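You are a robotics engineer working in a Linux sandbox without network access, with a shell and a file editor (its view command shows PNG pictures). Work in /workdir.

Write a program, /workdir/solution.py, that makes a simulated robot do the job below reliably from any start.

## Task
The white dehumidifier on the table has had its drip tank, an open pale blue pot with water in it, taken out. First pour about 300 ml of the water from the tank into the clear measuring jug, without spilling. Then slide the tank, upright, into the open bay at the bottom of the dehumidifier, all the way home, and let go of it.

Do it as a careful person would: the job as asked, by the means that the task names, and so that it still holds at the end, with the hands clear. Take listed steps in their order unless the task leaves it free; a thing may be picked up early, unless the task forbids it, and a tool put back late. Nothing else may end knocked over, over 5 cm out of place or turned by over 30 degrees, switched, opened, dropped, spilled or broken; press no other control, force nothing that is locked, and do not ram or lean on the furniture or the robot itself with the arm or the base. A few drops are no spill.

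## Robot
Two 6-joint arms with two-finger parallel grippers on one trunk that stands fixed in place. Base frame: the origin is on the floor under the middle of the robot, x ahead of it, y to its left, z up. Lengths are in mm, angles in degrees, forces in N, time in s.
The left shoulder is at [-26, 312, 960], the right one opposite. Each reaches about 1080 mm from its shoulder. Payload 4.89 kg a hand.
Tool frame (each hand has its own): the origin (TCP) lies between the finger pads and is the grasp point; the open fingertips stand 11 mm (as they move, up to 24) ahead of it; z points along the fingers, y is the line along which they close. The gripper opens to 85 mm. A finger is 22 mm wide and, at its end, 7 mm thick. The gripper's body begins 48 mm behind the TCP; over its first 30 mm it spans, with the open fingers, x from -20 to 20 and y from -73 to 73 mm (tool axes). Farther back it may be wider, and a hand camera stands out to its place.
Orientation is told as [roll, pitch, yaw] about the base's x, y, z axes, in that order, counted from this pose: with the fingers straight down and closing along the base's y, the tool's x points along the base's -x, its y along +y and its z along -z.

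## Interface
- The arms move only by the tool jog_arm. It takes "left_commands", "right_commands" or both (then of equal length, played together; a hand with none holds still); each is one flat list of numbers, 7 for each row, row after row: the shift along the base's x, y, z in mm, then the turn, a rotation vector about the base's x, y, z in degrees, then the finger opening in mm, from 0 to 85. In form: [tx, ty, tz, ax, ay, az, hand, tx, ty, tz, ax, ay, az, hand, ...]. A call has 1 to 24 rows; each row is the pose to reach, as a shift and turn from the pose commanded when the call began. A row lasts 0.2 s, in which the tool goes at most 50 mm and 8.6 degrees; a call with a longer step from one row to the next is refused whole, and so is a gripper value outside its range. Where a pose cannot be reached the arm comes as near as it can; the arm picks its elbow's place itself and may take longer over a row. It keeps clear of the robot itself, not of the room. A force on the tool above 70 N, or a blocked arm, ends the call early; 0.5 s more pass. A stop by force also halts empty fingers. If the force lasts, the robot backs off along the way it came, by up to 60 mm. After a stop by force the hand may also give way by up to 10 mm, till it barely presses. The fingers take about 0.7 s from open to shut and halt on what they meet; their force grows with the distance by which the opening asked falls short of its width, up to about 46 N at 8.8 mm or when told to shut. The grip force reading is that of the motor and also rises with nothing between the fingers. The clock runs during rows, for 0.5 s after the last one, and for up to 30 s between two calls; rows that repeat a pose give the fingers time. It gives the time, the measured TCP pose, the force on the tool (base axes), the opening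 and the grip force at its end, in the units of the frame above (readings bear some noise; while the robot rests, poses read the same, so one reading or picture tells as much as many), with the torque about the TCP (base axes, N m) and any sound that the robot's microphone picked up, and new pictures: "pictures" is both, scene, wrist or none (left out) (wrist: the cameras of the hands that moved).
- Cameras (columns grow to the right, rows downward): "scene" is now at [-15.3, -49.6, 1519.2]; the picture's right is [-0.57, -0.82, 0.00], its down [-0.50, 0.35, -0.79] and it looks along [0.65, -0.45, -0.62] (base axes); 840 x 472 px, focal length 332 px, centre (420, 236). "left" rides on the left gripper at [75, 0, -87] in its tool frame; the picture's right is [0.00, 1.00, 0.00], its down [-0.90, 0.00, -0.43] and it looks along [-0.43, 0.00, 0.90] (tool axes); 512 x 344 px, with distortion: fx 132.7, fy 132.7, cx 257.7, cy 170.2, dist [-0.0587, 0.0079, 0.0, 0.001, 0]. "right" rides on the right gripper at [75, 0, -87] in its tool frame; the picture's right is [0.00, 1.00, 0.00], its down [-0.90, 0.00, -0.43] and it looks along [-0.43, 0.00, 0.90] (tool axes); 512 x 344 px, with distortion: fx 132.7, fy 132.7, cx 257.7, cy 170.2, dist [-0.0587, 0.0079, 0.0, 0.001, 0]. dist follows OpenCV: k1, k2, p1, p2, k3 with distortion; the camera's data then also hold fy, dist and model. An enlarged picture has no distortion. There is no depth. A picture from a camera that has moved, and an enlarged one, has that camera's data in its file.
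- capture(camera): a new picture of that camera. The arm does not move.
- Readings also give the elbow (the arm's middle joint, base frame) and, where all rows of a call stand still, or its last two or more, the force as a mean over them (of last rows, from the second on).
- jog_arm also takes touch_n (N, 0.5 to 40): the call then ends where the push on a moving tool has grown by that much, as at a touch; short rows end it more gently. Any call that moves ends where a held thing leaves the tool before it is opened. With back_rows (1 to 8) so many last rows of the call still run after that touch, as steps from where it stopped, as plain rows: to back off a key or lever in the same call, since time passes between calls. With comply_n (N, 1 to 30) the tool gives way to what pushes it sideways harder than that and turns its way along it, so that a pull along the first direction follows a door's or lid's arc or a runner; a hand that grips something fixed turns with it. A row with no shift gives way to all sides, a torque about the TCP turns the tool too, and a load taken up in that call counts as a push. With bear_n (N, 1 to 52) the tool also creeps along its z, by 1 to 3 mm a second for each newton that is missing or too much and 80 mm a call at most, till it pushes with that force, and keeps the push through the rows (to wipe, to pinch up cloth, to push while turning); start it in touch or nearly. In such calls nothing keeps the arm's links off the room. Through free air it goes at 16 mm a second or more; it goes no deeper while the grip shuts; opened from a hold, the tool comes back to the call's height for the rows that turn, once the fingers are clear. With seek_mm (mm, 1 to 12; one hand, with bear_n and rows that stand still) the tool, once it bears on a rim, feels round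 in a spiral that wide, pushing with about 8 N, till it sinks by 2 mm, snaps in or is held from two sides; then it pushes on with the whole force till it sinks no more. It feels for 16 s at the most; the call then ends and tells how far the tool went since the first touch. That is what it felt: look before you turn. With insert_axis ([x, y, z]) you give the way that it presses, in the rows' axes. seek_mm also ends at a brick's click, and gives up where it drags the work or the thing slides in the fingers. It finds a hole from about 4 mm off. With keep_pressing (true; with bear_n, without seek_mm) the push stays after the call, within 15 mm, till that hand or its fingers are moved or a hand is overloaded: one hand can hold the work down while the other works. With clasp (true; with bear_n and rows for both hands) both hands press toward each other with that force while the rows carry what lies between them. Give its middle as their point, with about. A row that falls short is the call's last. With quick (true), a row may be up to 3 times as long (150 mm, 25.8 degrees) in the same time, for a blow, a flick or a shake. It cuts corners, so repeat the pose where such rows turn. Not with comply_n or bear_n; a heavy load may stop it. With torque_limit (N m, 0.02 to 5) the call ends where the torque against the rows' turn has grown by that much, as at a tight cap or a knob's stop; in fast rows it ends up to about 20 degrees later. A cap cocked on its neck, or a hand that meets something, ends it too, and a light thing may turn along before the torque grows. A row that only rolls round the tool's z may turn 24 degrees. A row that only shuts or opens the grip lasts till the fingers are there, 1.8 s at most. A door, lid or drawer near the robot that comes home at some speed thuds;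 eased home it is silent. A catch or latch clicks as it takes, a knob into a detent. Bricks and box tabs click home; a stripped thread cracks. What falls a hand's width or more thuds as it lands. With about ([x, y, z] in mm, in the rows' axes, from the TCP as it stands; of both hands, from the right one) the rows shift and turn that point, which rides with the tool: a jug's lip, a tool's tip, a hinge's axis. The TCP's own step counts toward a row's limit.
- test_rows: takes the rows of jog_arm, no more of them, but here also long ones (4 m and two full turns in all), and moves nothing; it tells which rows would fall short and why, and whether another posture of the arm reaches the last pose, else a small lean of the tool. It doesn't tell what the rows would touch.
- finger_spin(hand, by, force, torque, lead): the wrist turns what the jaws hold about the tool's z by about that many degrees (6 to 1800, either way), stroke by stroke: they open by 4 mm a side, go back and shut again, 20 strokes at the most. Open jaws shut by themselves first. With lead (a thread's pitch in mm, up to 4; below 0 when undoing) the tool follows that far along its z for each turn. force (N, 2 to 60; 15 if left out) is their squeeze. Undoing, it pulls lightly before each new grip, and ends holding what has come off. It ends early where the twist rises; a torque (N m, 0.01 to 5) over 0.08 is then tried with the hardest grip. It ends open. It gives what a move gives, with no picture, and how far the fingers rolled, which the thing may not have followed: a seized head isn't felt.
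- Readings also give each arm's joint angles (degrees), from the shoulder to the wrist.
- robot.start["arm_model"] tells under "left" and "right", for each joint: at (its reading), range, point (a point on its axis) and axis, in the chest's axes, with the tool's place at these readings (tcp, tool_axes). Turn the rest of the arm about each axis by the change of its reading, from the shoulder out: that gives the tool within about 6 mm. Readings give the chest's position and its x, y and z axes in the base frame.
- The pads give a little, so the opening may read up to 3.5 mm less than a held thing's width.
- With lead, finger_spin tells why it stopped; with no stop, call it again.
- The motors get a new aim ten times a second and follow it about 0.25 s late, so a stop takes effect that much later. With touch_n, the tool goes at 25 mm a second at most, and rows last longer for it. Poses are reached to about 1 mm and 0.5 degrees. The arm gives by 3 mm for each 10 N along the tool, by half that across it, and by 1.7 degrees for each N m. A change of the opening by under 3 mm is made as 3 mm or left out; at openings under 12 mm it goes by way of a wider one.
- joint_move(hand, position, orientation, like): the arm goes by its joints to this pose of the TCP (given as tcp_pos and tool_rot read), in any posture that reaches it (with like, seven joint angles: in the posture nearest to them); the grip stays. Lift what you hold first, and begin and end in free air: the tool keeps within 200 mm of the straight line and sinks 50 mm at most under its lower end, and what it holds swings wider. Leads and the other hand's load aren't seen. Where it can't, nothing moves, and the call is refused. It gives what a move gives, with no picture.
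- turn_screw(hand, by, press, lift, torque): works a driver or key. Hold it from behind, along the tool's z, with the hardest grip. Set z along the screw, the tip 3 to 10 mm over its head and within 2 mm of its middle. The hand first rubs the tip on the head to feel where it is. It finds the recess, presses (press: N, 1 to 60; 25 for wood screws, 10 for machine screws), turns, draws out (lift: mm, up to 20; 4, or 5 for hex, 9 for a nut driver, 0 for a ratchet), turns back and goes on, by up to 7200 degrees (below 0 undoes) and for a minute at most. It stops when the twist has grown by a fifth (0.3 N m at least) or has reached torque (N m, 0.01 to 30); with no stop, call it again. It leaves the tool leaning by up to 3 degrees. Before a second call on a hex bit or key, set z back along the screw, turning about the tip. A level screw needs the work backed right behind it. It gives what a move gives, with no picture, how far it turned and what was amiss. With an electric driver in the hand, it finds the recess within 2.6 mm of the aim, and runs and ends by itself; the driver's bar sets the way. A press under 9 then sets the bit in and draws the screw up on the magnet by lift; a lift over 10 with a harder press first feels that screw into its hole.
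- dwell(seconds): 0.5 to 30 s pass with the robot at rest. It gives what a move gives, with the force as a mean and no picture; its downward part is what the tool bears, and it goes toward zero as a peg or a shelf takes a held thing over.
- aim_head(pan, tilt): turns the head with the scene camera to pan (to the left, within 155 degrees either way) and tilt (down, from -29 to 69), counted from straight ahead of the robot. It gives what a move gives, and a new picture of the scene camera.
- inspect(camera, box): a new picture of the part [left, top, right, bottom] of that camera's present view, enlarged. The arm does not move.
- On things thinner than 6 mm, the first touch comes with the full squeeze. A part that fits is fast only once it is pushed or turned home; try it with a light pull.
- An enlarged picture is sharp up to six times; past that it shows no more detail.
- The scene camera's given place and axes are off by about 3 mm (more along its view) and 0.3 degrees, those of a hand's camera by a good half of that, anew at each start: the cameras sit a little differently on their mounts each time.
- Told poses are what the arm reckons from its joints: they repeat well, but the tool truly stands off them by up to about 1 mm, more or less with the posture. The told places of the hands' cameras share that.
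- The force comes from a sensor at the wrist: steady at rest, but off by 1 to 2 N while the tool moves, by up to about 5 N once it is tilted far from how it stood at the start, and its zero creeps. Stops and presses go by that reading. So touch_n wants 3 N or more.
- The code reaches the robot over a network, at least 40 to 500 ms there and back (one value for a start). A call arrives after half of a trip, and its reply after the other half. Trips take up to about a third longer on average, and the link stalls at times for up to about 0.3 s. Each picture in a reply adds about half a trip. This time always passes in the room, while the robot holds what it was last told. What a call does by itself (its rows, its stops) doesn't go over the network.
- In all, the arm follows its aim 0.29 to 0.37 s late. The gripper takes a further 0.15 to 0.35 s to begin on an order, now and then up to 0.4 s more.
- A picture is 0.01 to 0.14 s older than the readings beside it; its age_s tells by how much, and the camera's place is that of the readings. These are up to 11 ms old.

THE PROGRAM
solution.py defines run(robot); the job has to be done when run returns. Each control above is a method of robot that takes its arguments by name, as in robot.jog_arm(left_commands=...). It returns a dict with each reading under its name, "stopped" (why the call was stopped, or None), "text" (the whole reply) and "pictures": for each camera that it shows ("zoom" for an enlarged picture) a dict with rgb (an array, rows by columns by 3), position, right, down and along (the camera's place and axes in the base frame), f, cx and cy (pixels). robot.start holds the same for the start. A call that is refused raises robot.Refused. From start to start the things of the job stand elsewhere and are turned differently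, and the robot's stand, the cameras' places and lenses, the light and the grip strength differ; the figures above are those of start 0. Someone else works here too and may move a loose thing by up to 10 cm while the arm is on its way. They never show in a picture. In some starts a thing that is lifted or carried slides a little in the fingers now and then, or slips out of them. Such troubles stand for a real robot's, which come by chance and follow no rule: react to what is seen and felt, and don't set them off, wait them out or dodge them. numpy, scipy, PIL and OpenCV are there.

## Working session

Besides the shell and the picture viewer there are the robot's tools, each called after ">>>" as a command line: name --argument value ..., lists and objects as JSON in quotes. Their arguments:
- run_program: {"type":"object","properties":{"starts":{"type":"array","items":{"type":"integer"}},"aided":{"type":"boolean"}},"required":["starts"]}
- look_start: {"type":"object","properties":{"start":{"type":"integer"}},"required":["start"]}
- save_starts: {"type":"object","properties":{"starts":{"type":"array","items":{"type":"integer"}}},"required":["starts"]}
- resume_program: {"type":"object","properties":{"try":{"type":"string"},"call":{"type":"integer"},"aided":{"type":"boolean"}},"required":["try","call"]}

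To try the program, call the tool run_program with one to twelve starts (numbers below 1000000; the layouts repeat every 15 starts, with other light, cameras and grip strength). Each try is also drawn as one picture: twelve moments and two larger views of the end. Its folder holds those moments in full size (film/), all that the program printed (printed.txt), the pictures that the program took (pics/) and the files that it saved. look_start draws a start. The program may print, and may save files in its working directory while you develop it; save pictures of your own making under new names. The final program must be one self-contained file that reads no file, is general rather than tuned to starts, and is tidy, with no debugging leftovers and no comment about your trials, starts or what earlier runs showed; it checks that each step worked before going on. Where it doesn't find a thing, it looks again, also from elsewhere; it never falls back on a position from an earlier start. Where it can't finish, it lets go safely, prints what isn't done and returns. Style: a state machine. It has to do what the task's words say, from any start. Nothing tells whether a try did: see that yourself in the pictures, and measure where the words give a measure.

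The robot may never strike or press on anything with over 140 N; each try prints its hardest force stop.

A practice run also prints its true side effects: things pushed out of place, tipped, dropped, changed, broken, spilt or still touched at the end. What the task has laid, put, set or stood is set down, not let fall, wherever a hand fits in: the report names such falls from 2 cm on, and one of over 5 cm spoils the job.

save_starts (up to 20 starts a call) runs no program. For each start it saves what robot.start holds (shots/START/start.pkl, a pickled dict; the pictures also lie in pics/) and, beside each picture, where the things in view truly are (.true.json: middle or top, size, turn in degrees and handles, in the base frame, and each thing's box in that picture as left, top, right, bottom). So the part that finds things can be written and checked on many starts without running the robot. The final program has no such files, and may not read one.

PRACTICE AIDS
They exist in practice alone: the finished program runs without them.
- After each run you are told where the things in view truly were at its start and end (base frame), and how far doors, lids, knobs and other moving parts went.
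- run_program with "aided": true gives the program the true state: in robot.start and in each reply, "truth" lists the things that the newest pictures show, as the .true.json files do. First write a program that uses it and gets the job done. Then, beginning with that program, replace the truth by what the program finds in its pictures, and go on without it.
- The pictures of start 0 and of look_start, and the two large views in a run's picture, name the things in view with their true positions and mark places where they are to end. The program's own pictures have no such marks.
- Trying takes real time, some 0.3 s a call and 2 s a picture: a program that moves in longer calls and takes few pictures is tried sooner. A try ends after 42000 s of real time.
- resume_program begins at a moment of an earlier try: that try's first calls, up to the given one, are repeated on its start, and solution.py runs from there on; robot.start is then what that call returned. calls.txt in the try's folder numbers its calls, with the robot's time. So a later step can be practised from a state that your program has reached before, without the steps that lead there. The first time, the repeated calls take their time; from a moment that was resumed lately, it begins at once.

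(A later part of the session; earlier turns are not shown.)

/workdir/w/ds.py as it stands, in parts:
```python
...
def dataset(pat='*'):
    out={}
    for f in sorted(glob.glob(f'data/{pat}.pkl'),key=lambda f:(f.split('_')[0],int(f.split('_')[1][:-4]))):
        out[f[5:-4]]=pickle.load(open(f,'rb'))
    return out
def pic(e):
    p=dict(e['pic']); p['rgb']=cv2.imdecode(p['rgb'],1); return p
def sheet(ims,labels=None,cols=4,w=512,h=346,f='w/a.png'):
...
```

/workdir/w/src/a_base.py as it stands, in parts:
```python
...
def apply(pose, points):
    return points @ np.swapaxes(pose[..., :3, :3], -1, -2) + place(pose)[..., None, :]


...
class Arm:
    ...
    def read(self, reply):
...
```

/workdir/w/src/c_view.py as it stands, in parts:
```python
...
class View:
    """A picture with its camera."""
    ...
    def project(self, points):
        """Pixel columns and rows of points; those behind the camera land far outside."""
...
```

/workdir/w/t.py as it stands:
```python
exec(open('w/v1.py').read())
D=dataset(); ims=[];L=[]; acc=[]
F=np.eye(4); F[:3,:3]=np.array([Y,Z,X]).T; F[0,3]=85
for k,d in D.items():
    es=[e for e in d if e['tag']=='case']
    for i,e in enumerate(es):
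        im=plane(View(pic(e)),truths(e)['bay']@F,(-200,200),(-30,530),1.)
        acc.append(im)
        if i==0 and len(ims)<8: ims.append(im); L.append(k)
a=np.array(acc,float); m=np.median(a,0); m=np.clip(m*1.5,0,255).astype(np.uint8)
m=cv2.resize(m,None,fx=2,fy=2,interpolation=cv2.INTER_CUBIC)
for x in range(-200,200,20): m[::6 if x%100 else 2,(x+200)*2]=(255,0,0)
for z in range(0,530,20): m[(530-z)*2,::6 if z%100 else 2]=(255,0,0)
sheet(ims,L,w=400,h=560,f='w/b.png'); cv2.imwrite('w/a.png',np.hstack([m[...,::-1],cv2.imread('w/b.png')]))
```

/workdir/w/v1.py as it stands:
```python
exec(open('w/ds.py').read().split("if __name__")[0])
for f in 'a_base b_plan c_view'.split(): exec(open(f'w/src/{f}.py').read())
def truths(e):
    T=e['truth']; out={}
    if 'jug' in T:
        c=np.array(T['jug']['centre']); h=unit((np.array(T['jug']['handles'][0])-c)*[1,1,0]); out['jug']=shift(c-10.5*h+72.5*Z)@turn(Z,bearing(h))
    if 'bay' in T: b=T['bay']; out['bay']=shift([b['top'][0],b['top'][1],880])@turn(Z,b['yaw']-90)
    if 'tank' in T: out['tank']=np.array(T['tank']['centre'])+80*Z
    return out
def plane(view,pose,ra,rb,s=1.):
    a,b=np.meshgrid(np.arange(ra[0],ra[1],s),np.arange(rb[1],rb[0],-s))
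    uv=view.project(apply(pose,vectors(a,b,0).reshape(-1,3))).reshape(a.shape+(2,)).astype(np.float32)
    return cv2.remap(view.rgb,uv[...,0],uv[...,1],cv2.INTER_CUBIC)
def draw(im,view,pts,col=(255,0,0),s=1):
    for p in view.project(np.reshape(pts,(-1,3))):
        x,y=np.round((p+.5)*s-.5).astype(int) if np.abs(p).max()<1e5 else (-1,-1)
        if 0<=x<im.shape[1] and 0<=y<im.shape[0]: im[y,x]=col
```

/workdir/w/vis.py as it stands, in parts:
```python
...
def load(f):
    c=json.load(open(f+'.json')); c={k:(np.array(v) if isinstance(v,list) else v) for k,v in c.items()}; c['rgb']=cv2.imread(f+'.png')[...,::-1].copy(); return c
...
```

View /workdir/w/a.png

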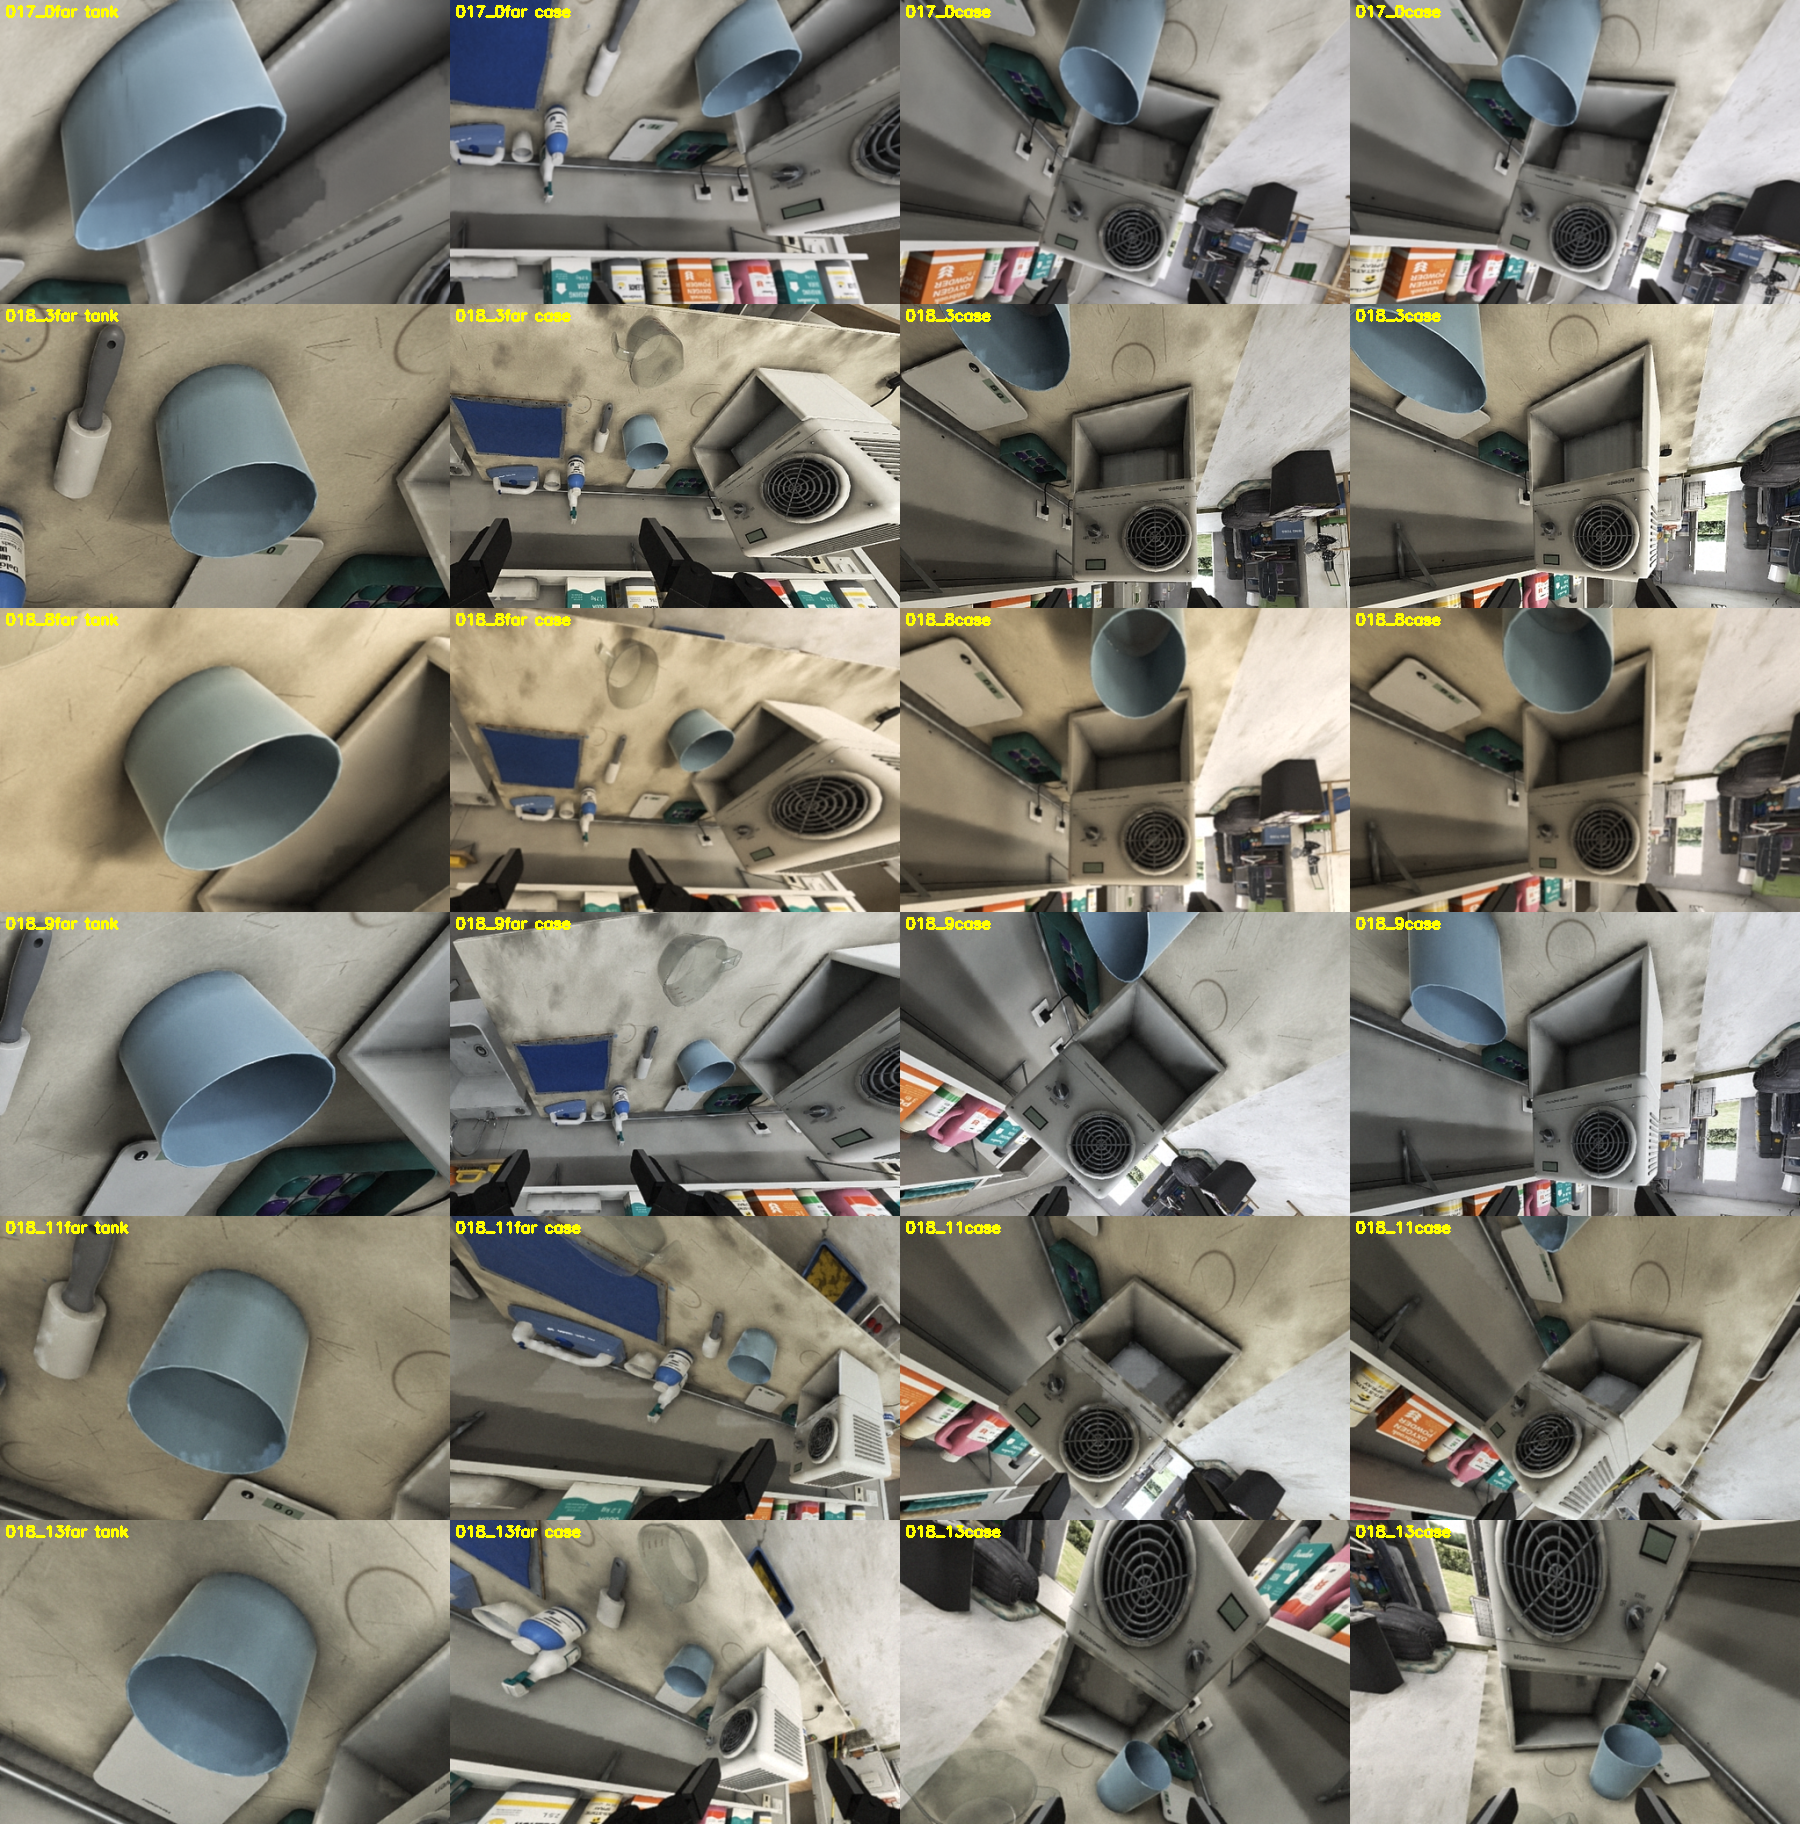

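```bash
cd /workdir; python3 - <<'EOF'
s=open('w/ds.py').read()
s=s.replace("out[f[5:-4]]=pickle.load(open(f,'rb'))","""d=out[f[5:-4]]=pickle.load(open(f,'rb')); last=None
        for e in d:
            if 'jug' in e['truth'] and 'measuring' not in e['truth']['jug']['name']:
                e['truth'].pop('jug')
                if last: e['truth']['jug']=last
            last=e['truth'].get('jug',last)""")
open('w/ds.py','w').write(s)
EOF
python3 w/t.py
```

```text
(no output)
```

View /workdir/w/a.png

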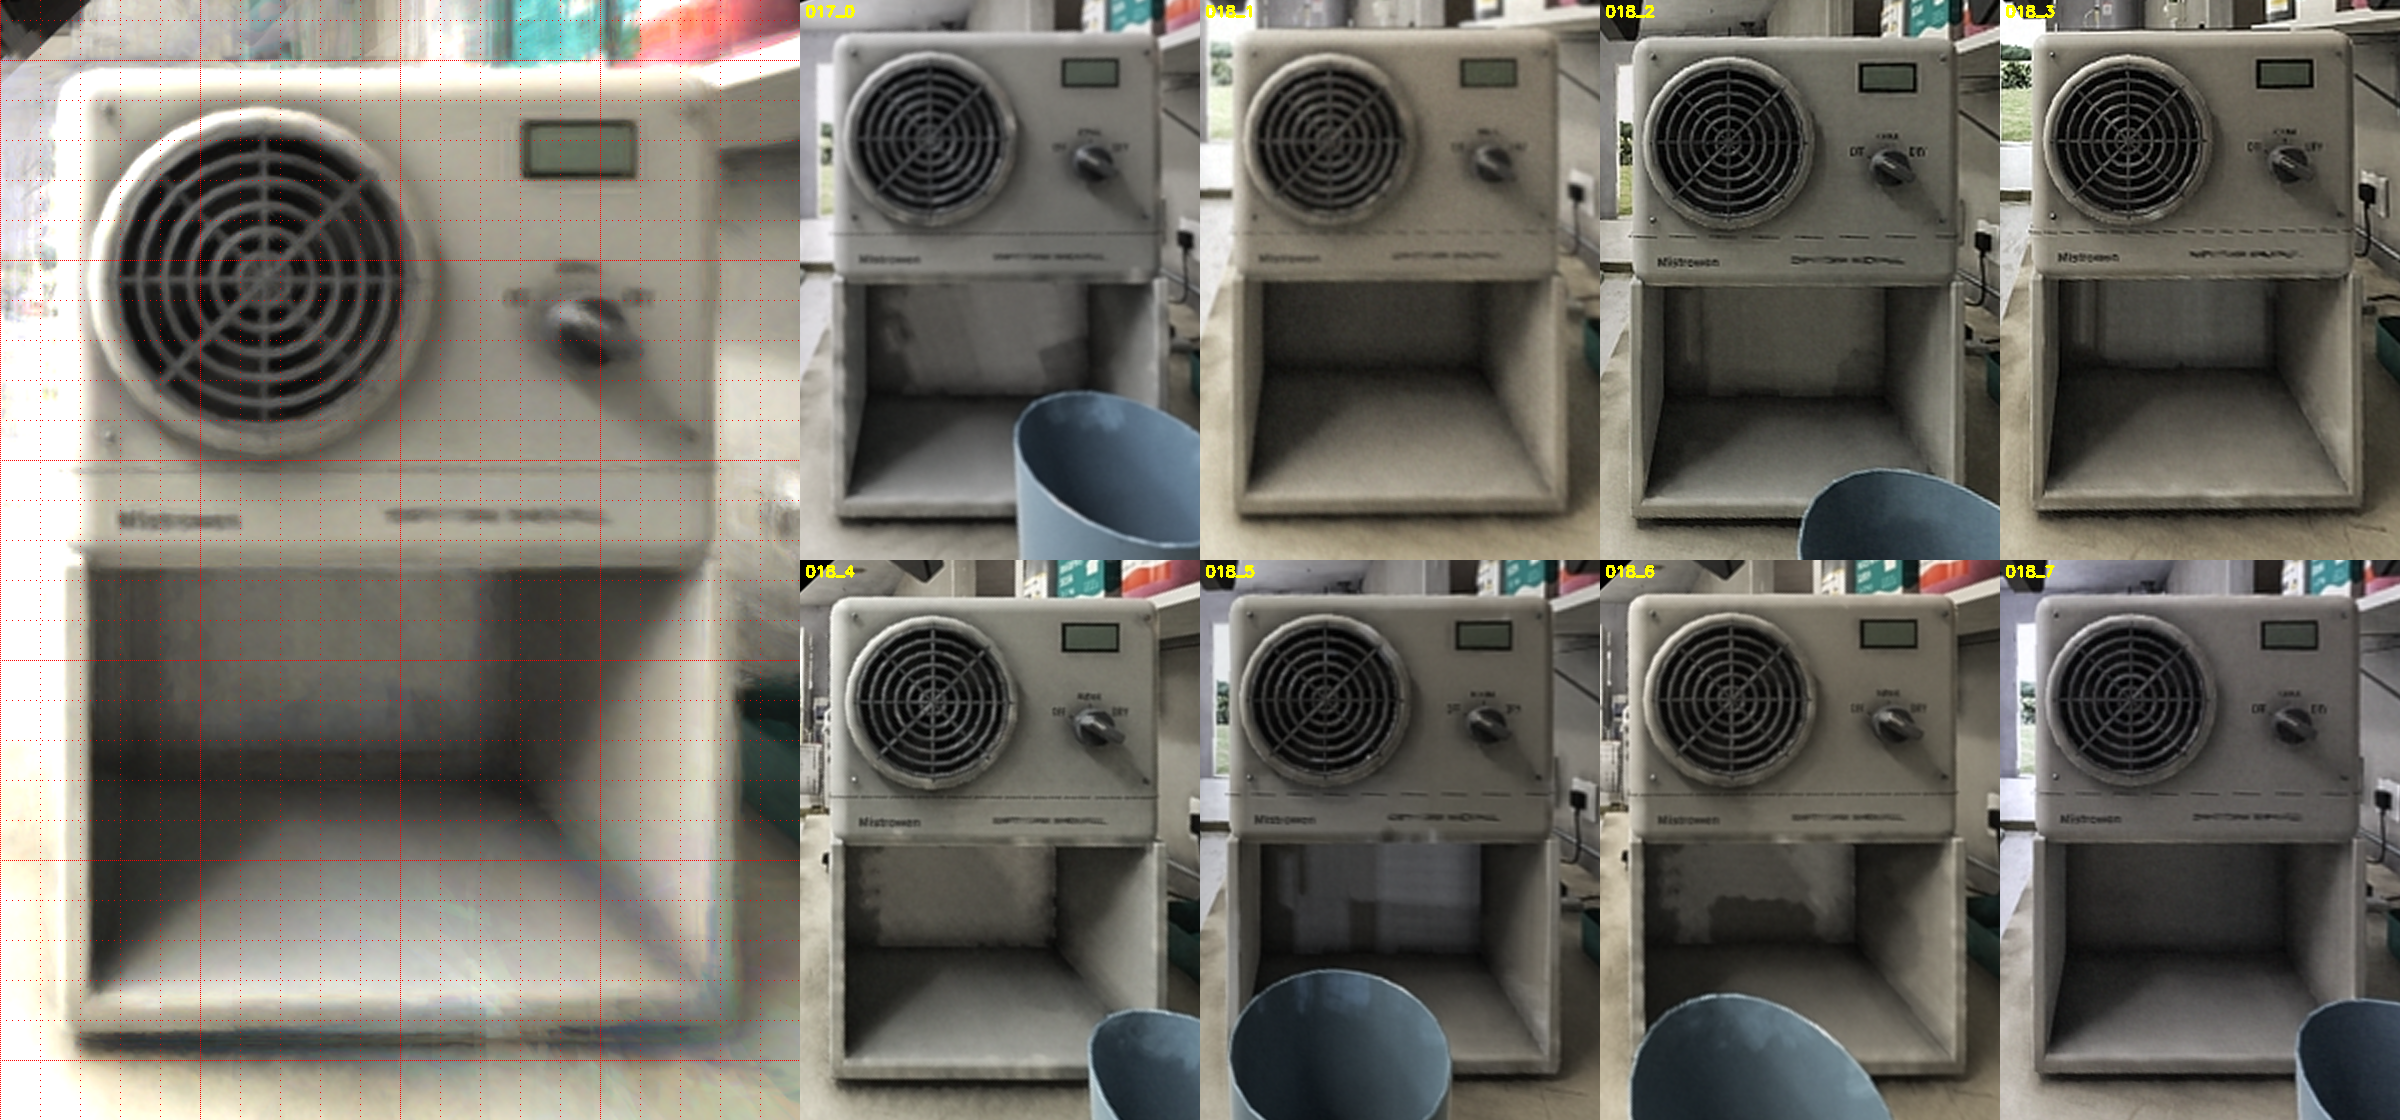

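```bash
cd /workdir; cat > w/t.py <<'EOF'
exec(open('w/v1.py').read())
D=dataset(); ims=[];L=[]
for k in ('017_0','018_3','018_8','018_9','018_11','018_13'):
    es=[e for e in D[k] if e['tag']=='table zoom'][:1]+[e for e in D[k] if e['tag'] in ('jug top','jug')]
    for e in es[:4]: ims.append(pic(e)['rgb']); L.append(k+e['tag'])
sheet(ims,L,w=450,h=304)
EOF
python3 w/t.py
```

```text
(no output)
```

View /workdir/w/a.png

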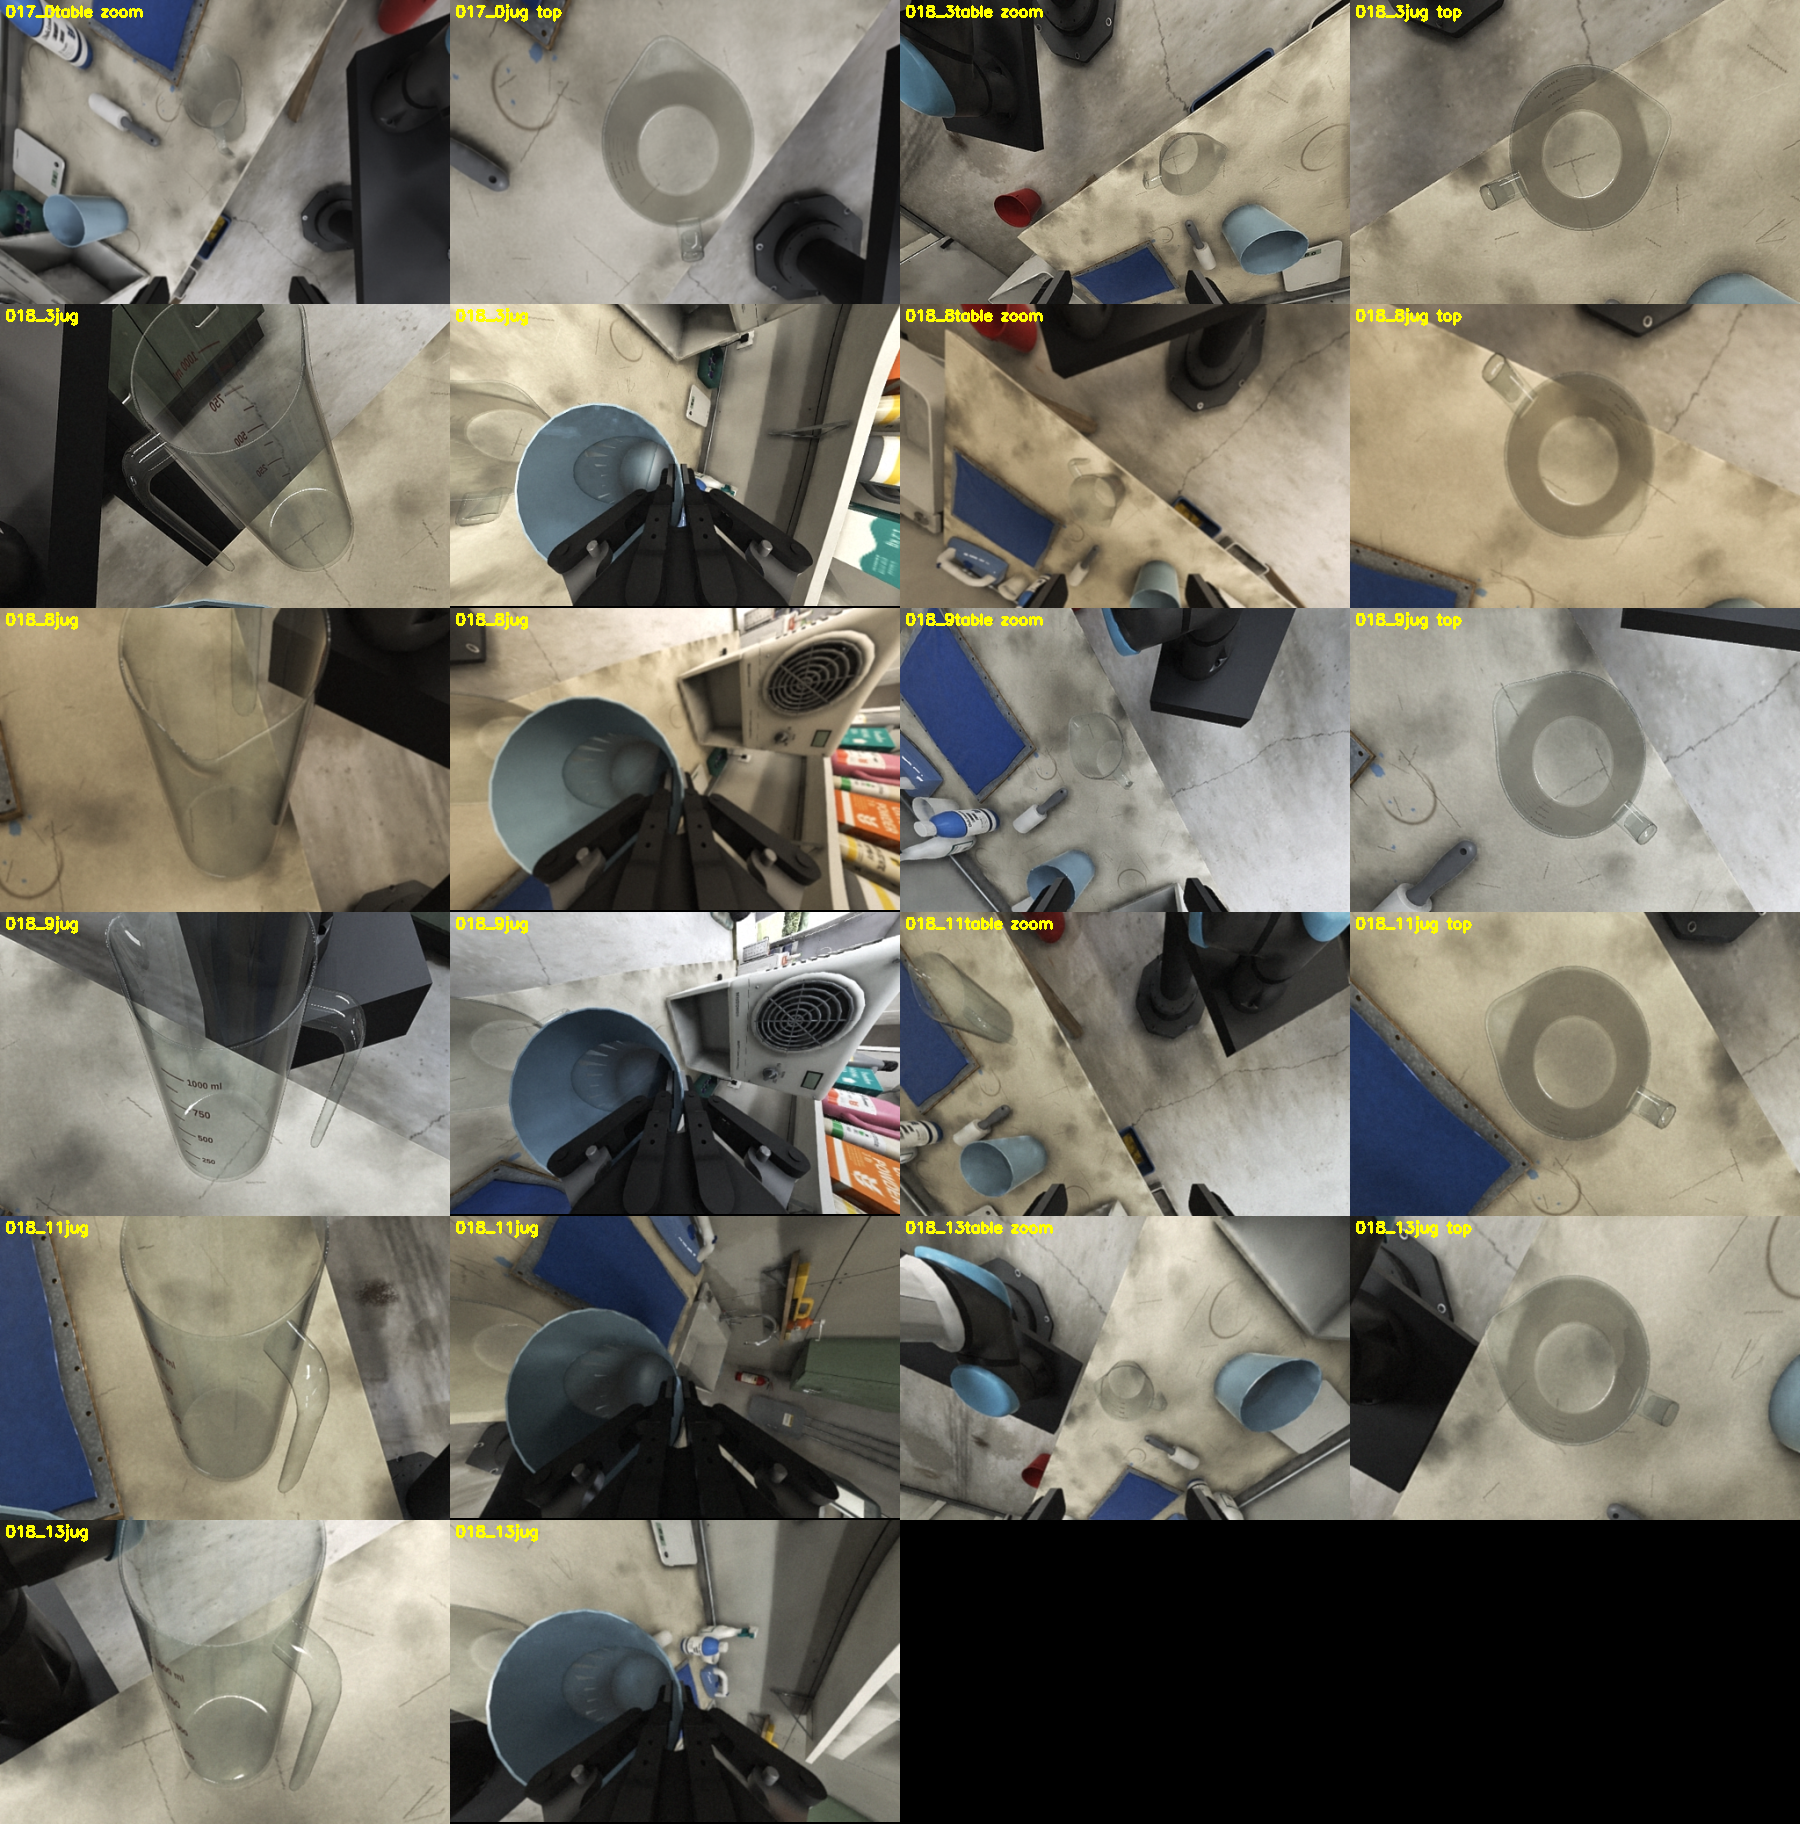

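```bash
cd /workdir; cat > w/t.py <<'EOF'
exec(open('w/v1.py').read())
D=dataset()
np.set_printoptions(precision=2)
for k,d in D.items():
    for e in d:
        if e['tag'] in('survey','tank') and 'tank' in e['seen']:
            v=View(pic(e)); l=np.log(cv2.GaussianBlur(v.rgb.astype(np.float32),(0,0),1)+12); b=l[...,2]-l[...,0]; g=l[...,1]-l[...,0]
            T=truths(e); P=T['tank']+np.random.default_rng(0).uniform([-40,-40,-140],[40,40,0],(300,3)); uv=v.project(P).T[::-1]
            lit=l.mean(2)>np.median(l.mean(2))
            f=lambda im,uv: np.percentile(map_coordinates(im,uv,order=1),[10,50,90])
            s=f"{k} {e['tag']:7} bg {np.median(b[lit]):.2f} {np.median(g[lit]):.2f} tank b {f(b,uv)} g {f(g,uv)} L {f(np.exp(l.mean(2))-12,uv).round()}"
            if e['tag']=='survey':
                P=apply(T['bay'],np.array([[800,120,12.],[850,100,12]])); uv=v.project(P).T[::-1]; s+=f" towel {f(b,uv)[1]:.2f} {f(g,uv)[1]:.2f}"
            print(s)
EOF
python3 w/t.py
```

```text
017_0 survey  bg -0.03 -0.02 tank b [0. 0. 0.] g [0. 0. 0.] L [0. 0. 0.] towel 0.00 0.00
017_0 survey  bg -0.05 -0.01 tank b [0.21 0.24 0.33] g [0.14 0.15 0.19] L [ 65. 110. 146.] towel 0.90 0.34
017_0 tank    bg -0.06 -0.02 tank b [-0.01  0.13  0.34] g [-0.    0.06  0.19] L [14. 40. 56.]
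017_0 tank    bg -0.06 -0.02 tank b [0.03 0.13 0.25] g [0.01 0.06 0.14] L [21. 36. 47.]
017_0 tank    bg -0.05 -0.01 tank b [0.17 0.21 0.24] g [0.12 0.14 0.15] L [61. 78. 96.]
018_1 survey  bg -0.05 -0.02 tank b [0. 0. 0.] g [0. 0. 0.] L [0. 0. 0.] towel 0.00 0.00
018_1 survey  bg -0.14 -0.04 tank b [0.08 0.13 0.22] g [0.08 0.11 0.15] L [ 58.  99. 146.] towel 0.75 0.28
018_1 tank    bg -0.21 -0.06 tank b [-0.09  0.02  0.2 ] g [-0.02  0.04  0.14] L [20. 43. 62.]
018_1 tank    bg -0.19 -0.06 tank b [-0.04  0.05  0.21] g [-0.01  0.06  0.15] L [18. 39. 44.]
018_2 survey  bg -0.10 -0.02 tank b [0. 0. 0.] g [0. 0. 0.] L [0. 0. 0.] towel 0.00 0.00
018_2 survey  bg -0.11 -0.02 tank b [0.15 0.18 0.27] g [0.13 0.15 0.18] L [ 62. 107. 148.] towel 0.83 0.33
018_2 tank    bg -0.13 -0.02 tank b [-0.06  0.05  0.24] g [-0.01  0.04  0.15] L [14. 38. 51.]
018_2 tank    bg -0.13 -0.02 tank b [-0.02  0.06  0.23] g [0.01 0.06 0.15] L [15. 31. 35.]
018_3 survey  bg -0.11 -0.03 tank b [0. 0. 0.] g [0. 0. 0.] L [0. 0. 0.] towel 0.00 0.00
018_3 survey  bg -0.15 -0.04 tank b [0.13 0.17 0.22] g [0.11 0.14 0.16] L [ 80. 124. 156.] towel 0.72 0.27
018_3 tank    bg -0.17 -0.04 tank b [-0.05  0.03  0.27] g [-0.01  0.04  0.18] L [23. 45. 52.]
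018_3 tank    bg -0.17 -0.04 tank b [-0.04  0.07  0.2 ] g [-0.    0.06  0.14] L [17. 33. 39.]
018_4 survey  bg -0.11 -0.04 tank b [0. 0. 0.] g [0. 0. 0.] L [0. 0. 0.] towel 0.00 0.00
018_4 survey  bg -0.09 -0.01 tank b [0.16 0.21 0.31] g [0.12 0.15 0.2 ] L [ 61. 111. 161.] towel 0.82 0.31
018_4 tank    bg -0.10 -0.01 tank b [-0.05  0.06  0.24] g [0.   0.05 0.16] L [19. 39. 47.]
018_5 survey  bg -0.10 -0.05 tank b [0. 0. 0.] g [0. 0. 0.] L [0. 0. 0.] towel 0.00 0.00
018_5 survey  bg -0.12 -0.03 tank b [0.15 0.18 0.26] g [0.11 0.13 0.17] L [ 56.  85. 110.] towel 0.78 0.29
018_5 tank    bg -0.08 -0.03 tank b [-0.03  0.08  0.33] g [-0.01  0.05  0.2 ] L [22. 38. 50.]
018_5 tank    bg -0.13 -0.03 tank b [0.01 0.08 0.24] g [0.01 0.05 0.15] L [15. 31. 34.]
018_6 survey  bg -0.06 -0.01 tank b [0. 0. 0.] g [0. 0. 0.] L [0. 0. 0.] towel 0.00 0.00
018_6 survey  bg -0.15 -0.04 tank b [0.08 0.17 0.23] g [0.07 0.12 0.16] L [ 39.  74. 123.] towel 0.72 0.27
018_6 tank    bg -0.14 -0.04 tank b [-0.11  0.03  0.21] g [-0.04  0.03  0.14] L [15. 38. 59.]
018_7 survey  bg -0.00 -0.00 tank b [0. 0. 0.] g [0. 0. 0.] L [0. 0. 0.] towel 0.00 0.00
018_7 survey  bg -0.06 -0.03 tank b [0.2  0.23 0.31] g [0.11 0.13 0.16] L [ 67. 102. 142.] towel 0.85 0.29
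018_7 tank    bg -0.03 -0.02 tank b [0.01 0.12 0.37] g [-0.01  0.05  0.19] L [17. 38. 46.]
018_7 tank    bg -0.08 -0.04 tank b [0.06 0.13 0.26] g [0.01 0.05 0.13] L [16. 37. 40.]
018_8 survey  bg -0.06 -0.01 tank b [0. 0. 0.] g [0. 0. 0.] L [0. 0. 0.] towel 0.00 0.00
018_8 survey  bg -0.26 -0.08 tank b [-0.03  0.    0.1 ] g [0.05 0.07 0.11] L [ 54.  86. 128.] towel 0.64 0.25
018_8 tank    bg -0.31 -0.10 tank b [-0.2  -0.09  0.08] g [-0.07 -0.01  0.09] L [22. 44. 61.]
018_8 tank    bg -0.30 -0.10 tank b [-0.14 -0.08  0.08] g [-0.05 -0.01  0.08] L [16. 37. 41.]
018_9 survey  bg -0.03 0.00 tank b [0.25 0.28 0.39] g [0.15 0.18 0.22] L [ 67. 107. 160.] towel 0.89 0.33
018_9 survey  bg -0.03 0.00 tank b [0. 0. 0.] g [0. 0. 0.] L [0. 0. 0.] towel 0.00 0.00
018_9 tank    bg -0.02 0.01 tank b [0.02 0.13 0.3 ] g [0.02 0.07 0.17] L [16. 41. 47.]
018_9 tank    bg -0.03 0.01 tank b [0.07 0.15 0.29] g [0.03 0.08 0.16] L [18. 42. 48.]
018_11 survey  bg -0.05 -0.00 tank b [0.14 0.16 0.21] g [0.12 0.14 0.17] L [ 78. 119. 138.] towel 0.60 0.22
018_11 survey  bg -0.15 -0.07 tank b [0. 0. 0.] g [0. 0. 0.] L [0. 0. 0.] towel 0.61 0.20
018_11 tank    bg -0.22 -0.05 tank b [-0.03  0.03  0.2 ] g [0.   0.04 0.14] L [21. 38. 54.]
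018_11 tank    bg -0.10 -0.02 tank b [-0.    0.06  0.2 ] g [0.01 0.06 0.15] L [16. 34. 40.]
018_13 survey  bg -0.09 -0.05 tank b [0. 0. 0.] g [0. 0. 0.] L [0. 0. 0.] towel 0.00 0.00
018_13 survey  bg -0.06 -0.02 tank b [0.18 0.21 0.28] g [0.14 0.15 0.18] L [ 62.  93. 119.] towel 0.00 0.00
018_13 tank    bg -0.09 -0.01 tank b [-0.05  0.07  0.24] g [-0.01  0.06  0.15] L [20. 42. 48.]
018_13 tank    bg -0.13 -0.03 tank b [-0.01  0.09  0.21] g [0.01 0.07 0.14] L [18. 35. 73.]
018_14 survey  bg -0.01 -0.00 tank b [0. 0. 0.] g [0. 0. 0.] L [0. 0. 0.] towel 0.00 0.00
018_14 survey  bg -0.04 0.00 tank b [0.24 0.27 0.36] g [0.16 0.18 0.21] L [ 60. 101. 150.] towel 0.84 0.32
018_14 tank    bg -0.04 0.01 tank b [-0.02  0.11  0.3 ] g [0.01 0.07 0.17] L [19. 38. 50.]
018_14 tank    bg -0.04 0.01 tank b [0.06 0.14 0.3 ] g [0.04 0.08 0.18] L [18. 33. 38.]
```

```bash
cd /workdir; cat > w/t.py <<'EOF'
exec(open('w/v1.py').read())
D=dataset(); ims=[];L=[]
for k in ('018_2','018_8','018_11'):
    es=[e for e in D[k] if e['tag']=='tank']; h=[e for e in D[k] if e['tag']=='hold']
    es=es[:1]+[e for e in D[k] if e['tag']=='astride']+[h[0],h[2],h[-2],h[-1]]+es[-1:]+[e for e in D[k] if e['tag']=='home']
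    for e in es: ims.append(pic(e)['rgb']); L.append(k+e['tag'])
sheet(ims,L,w=450,h=304)
EOF
python3 w/t.py
```

```text
(no output)
```

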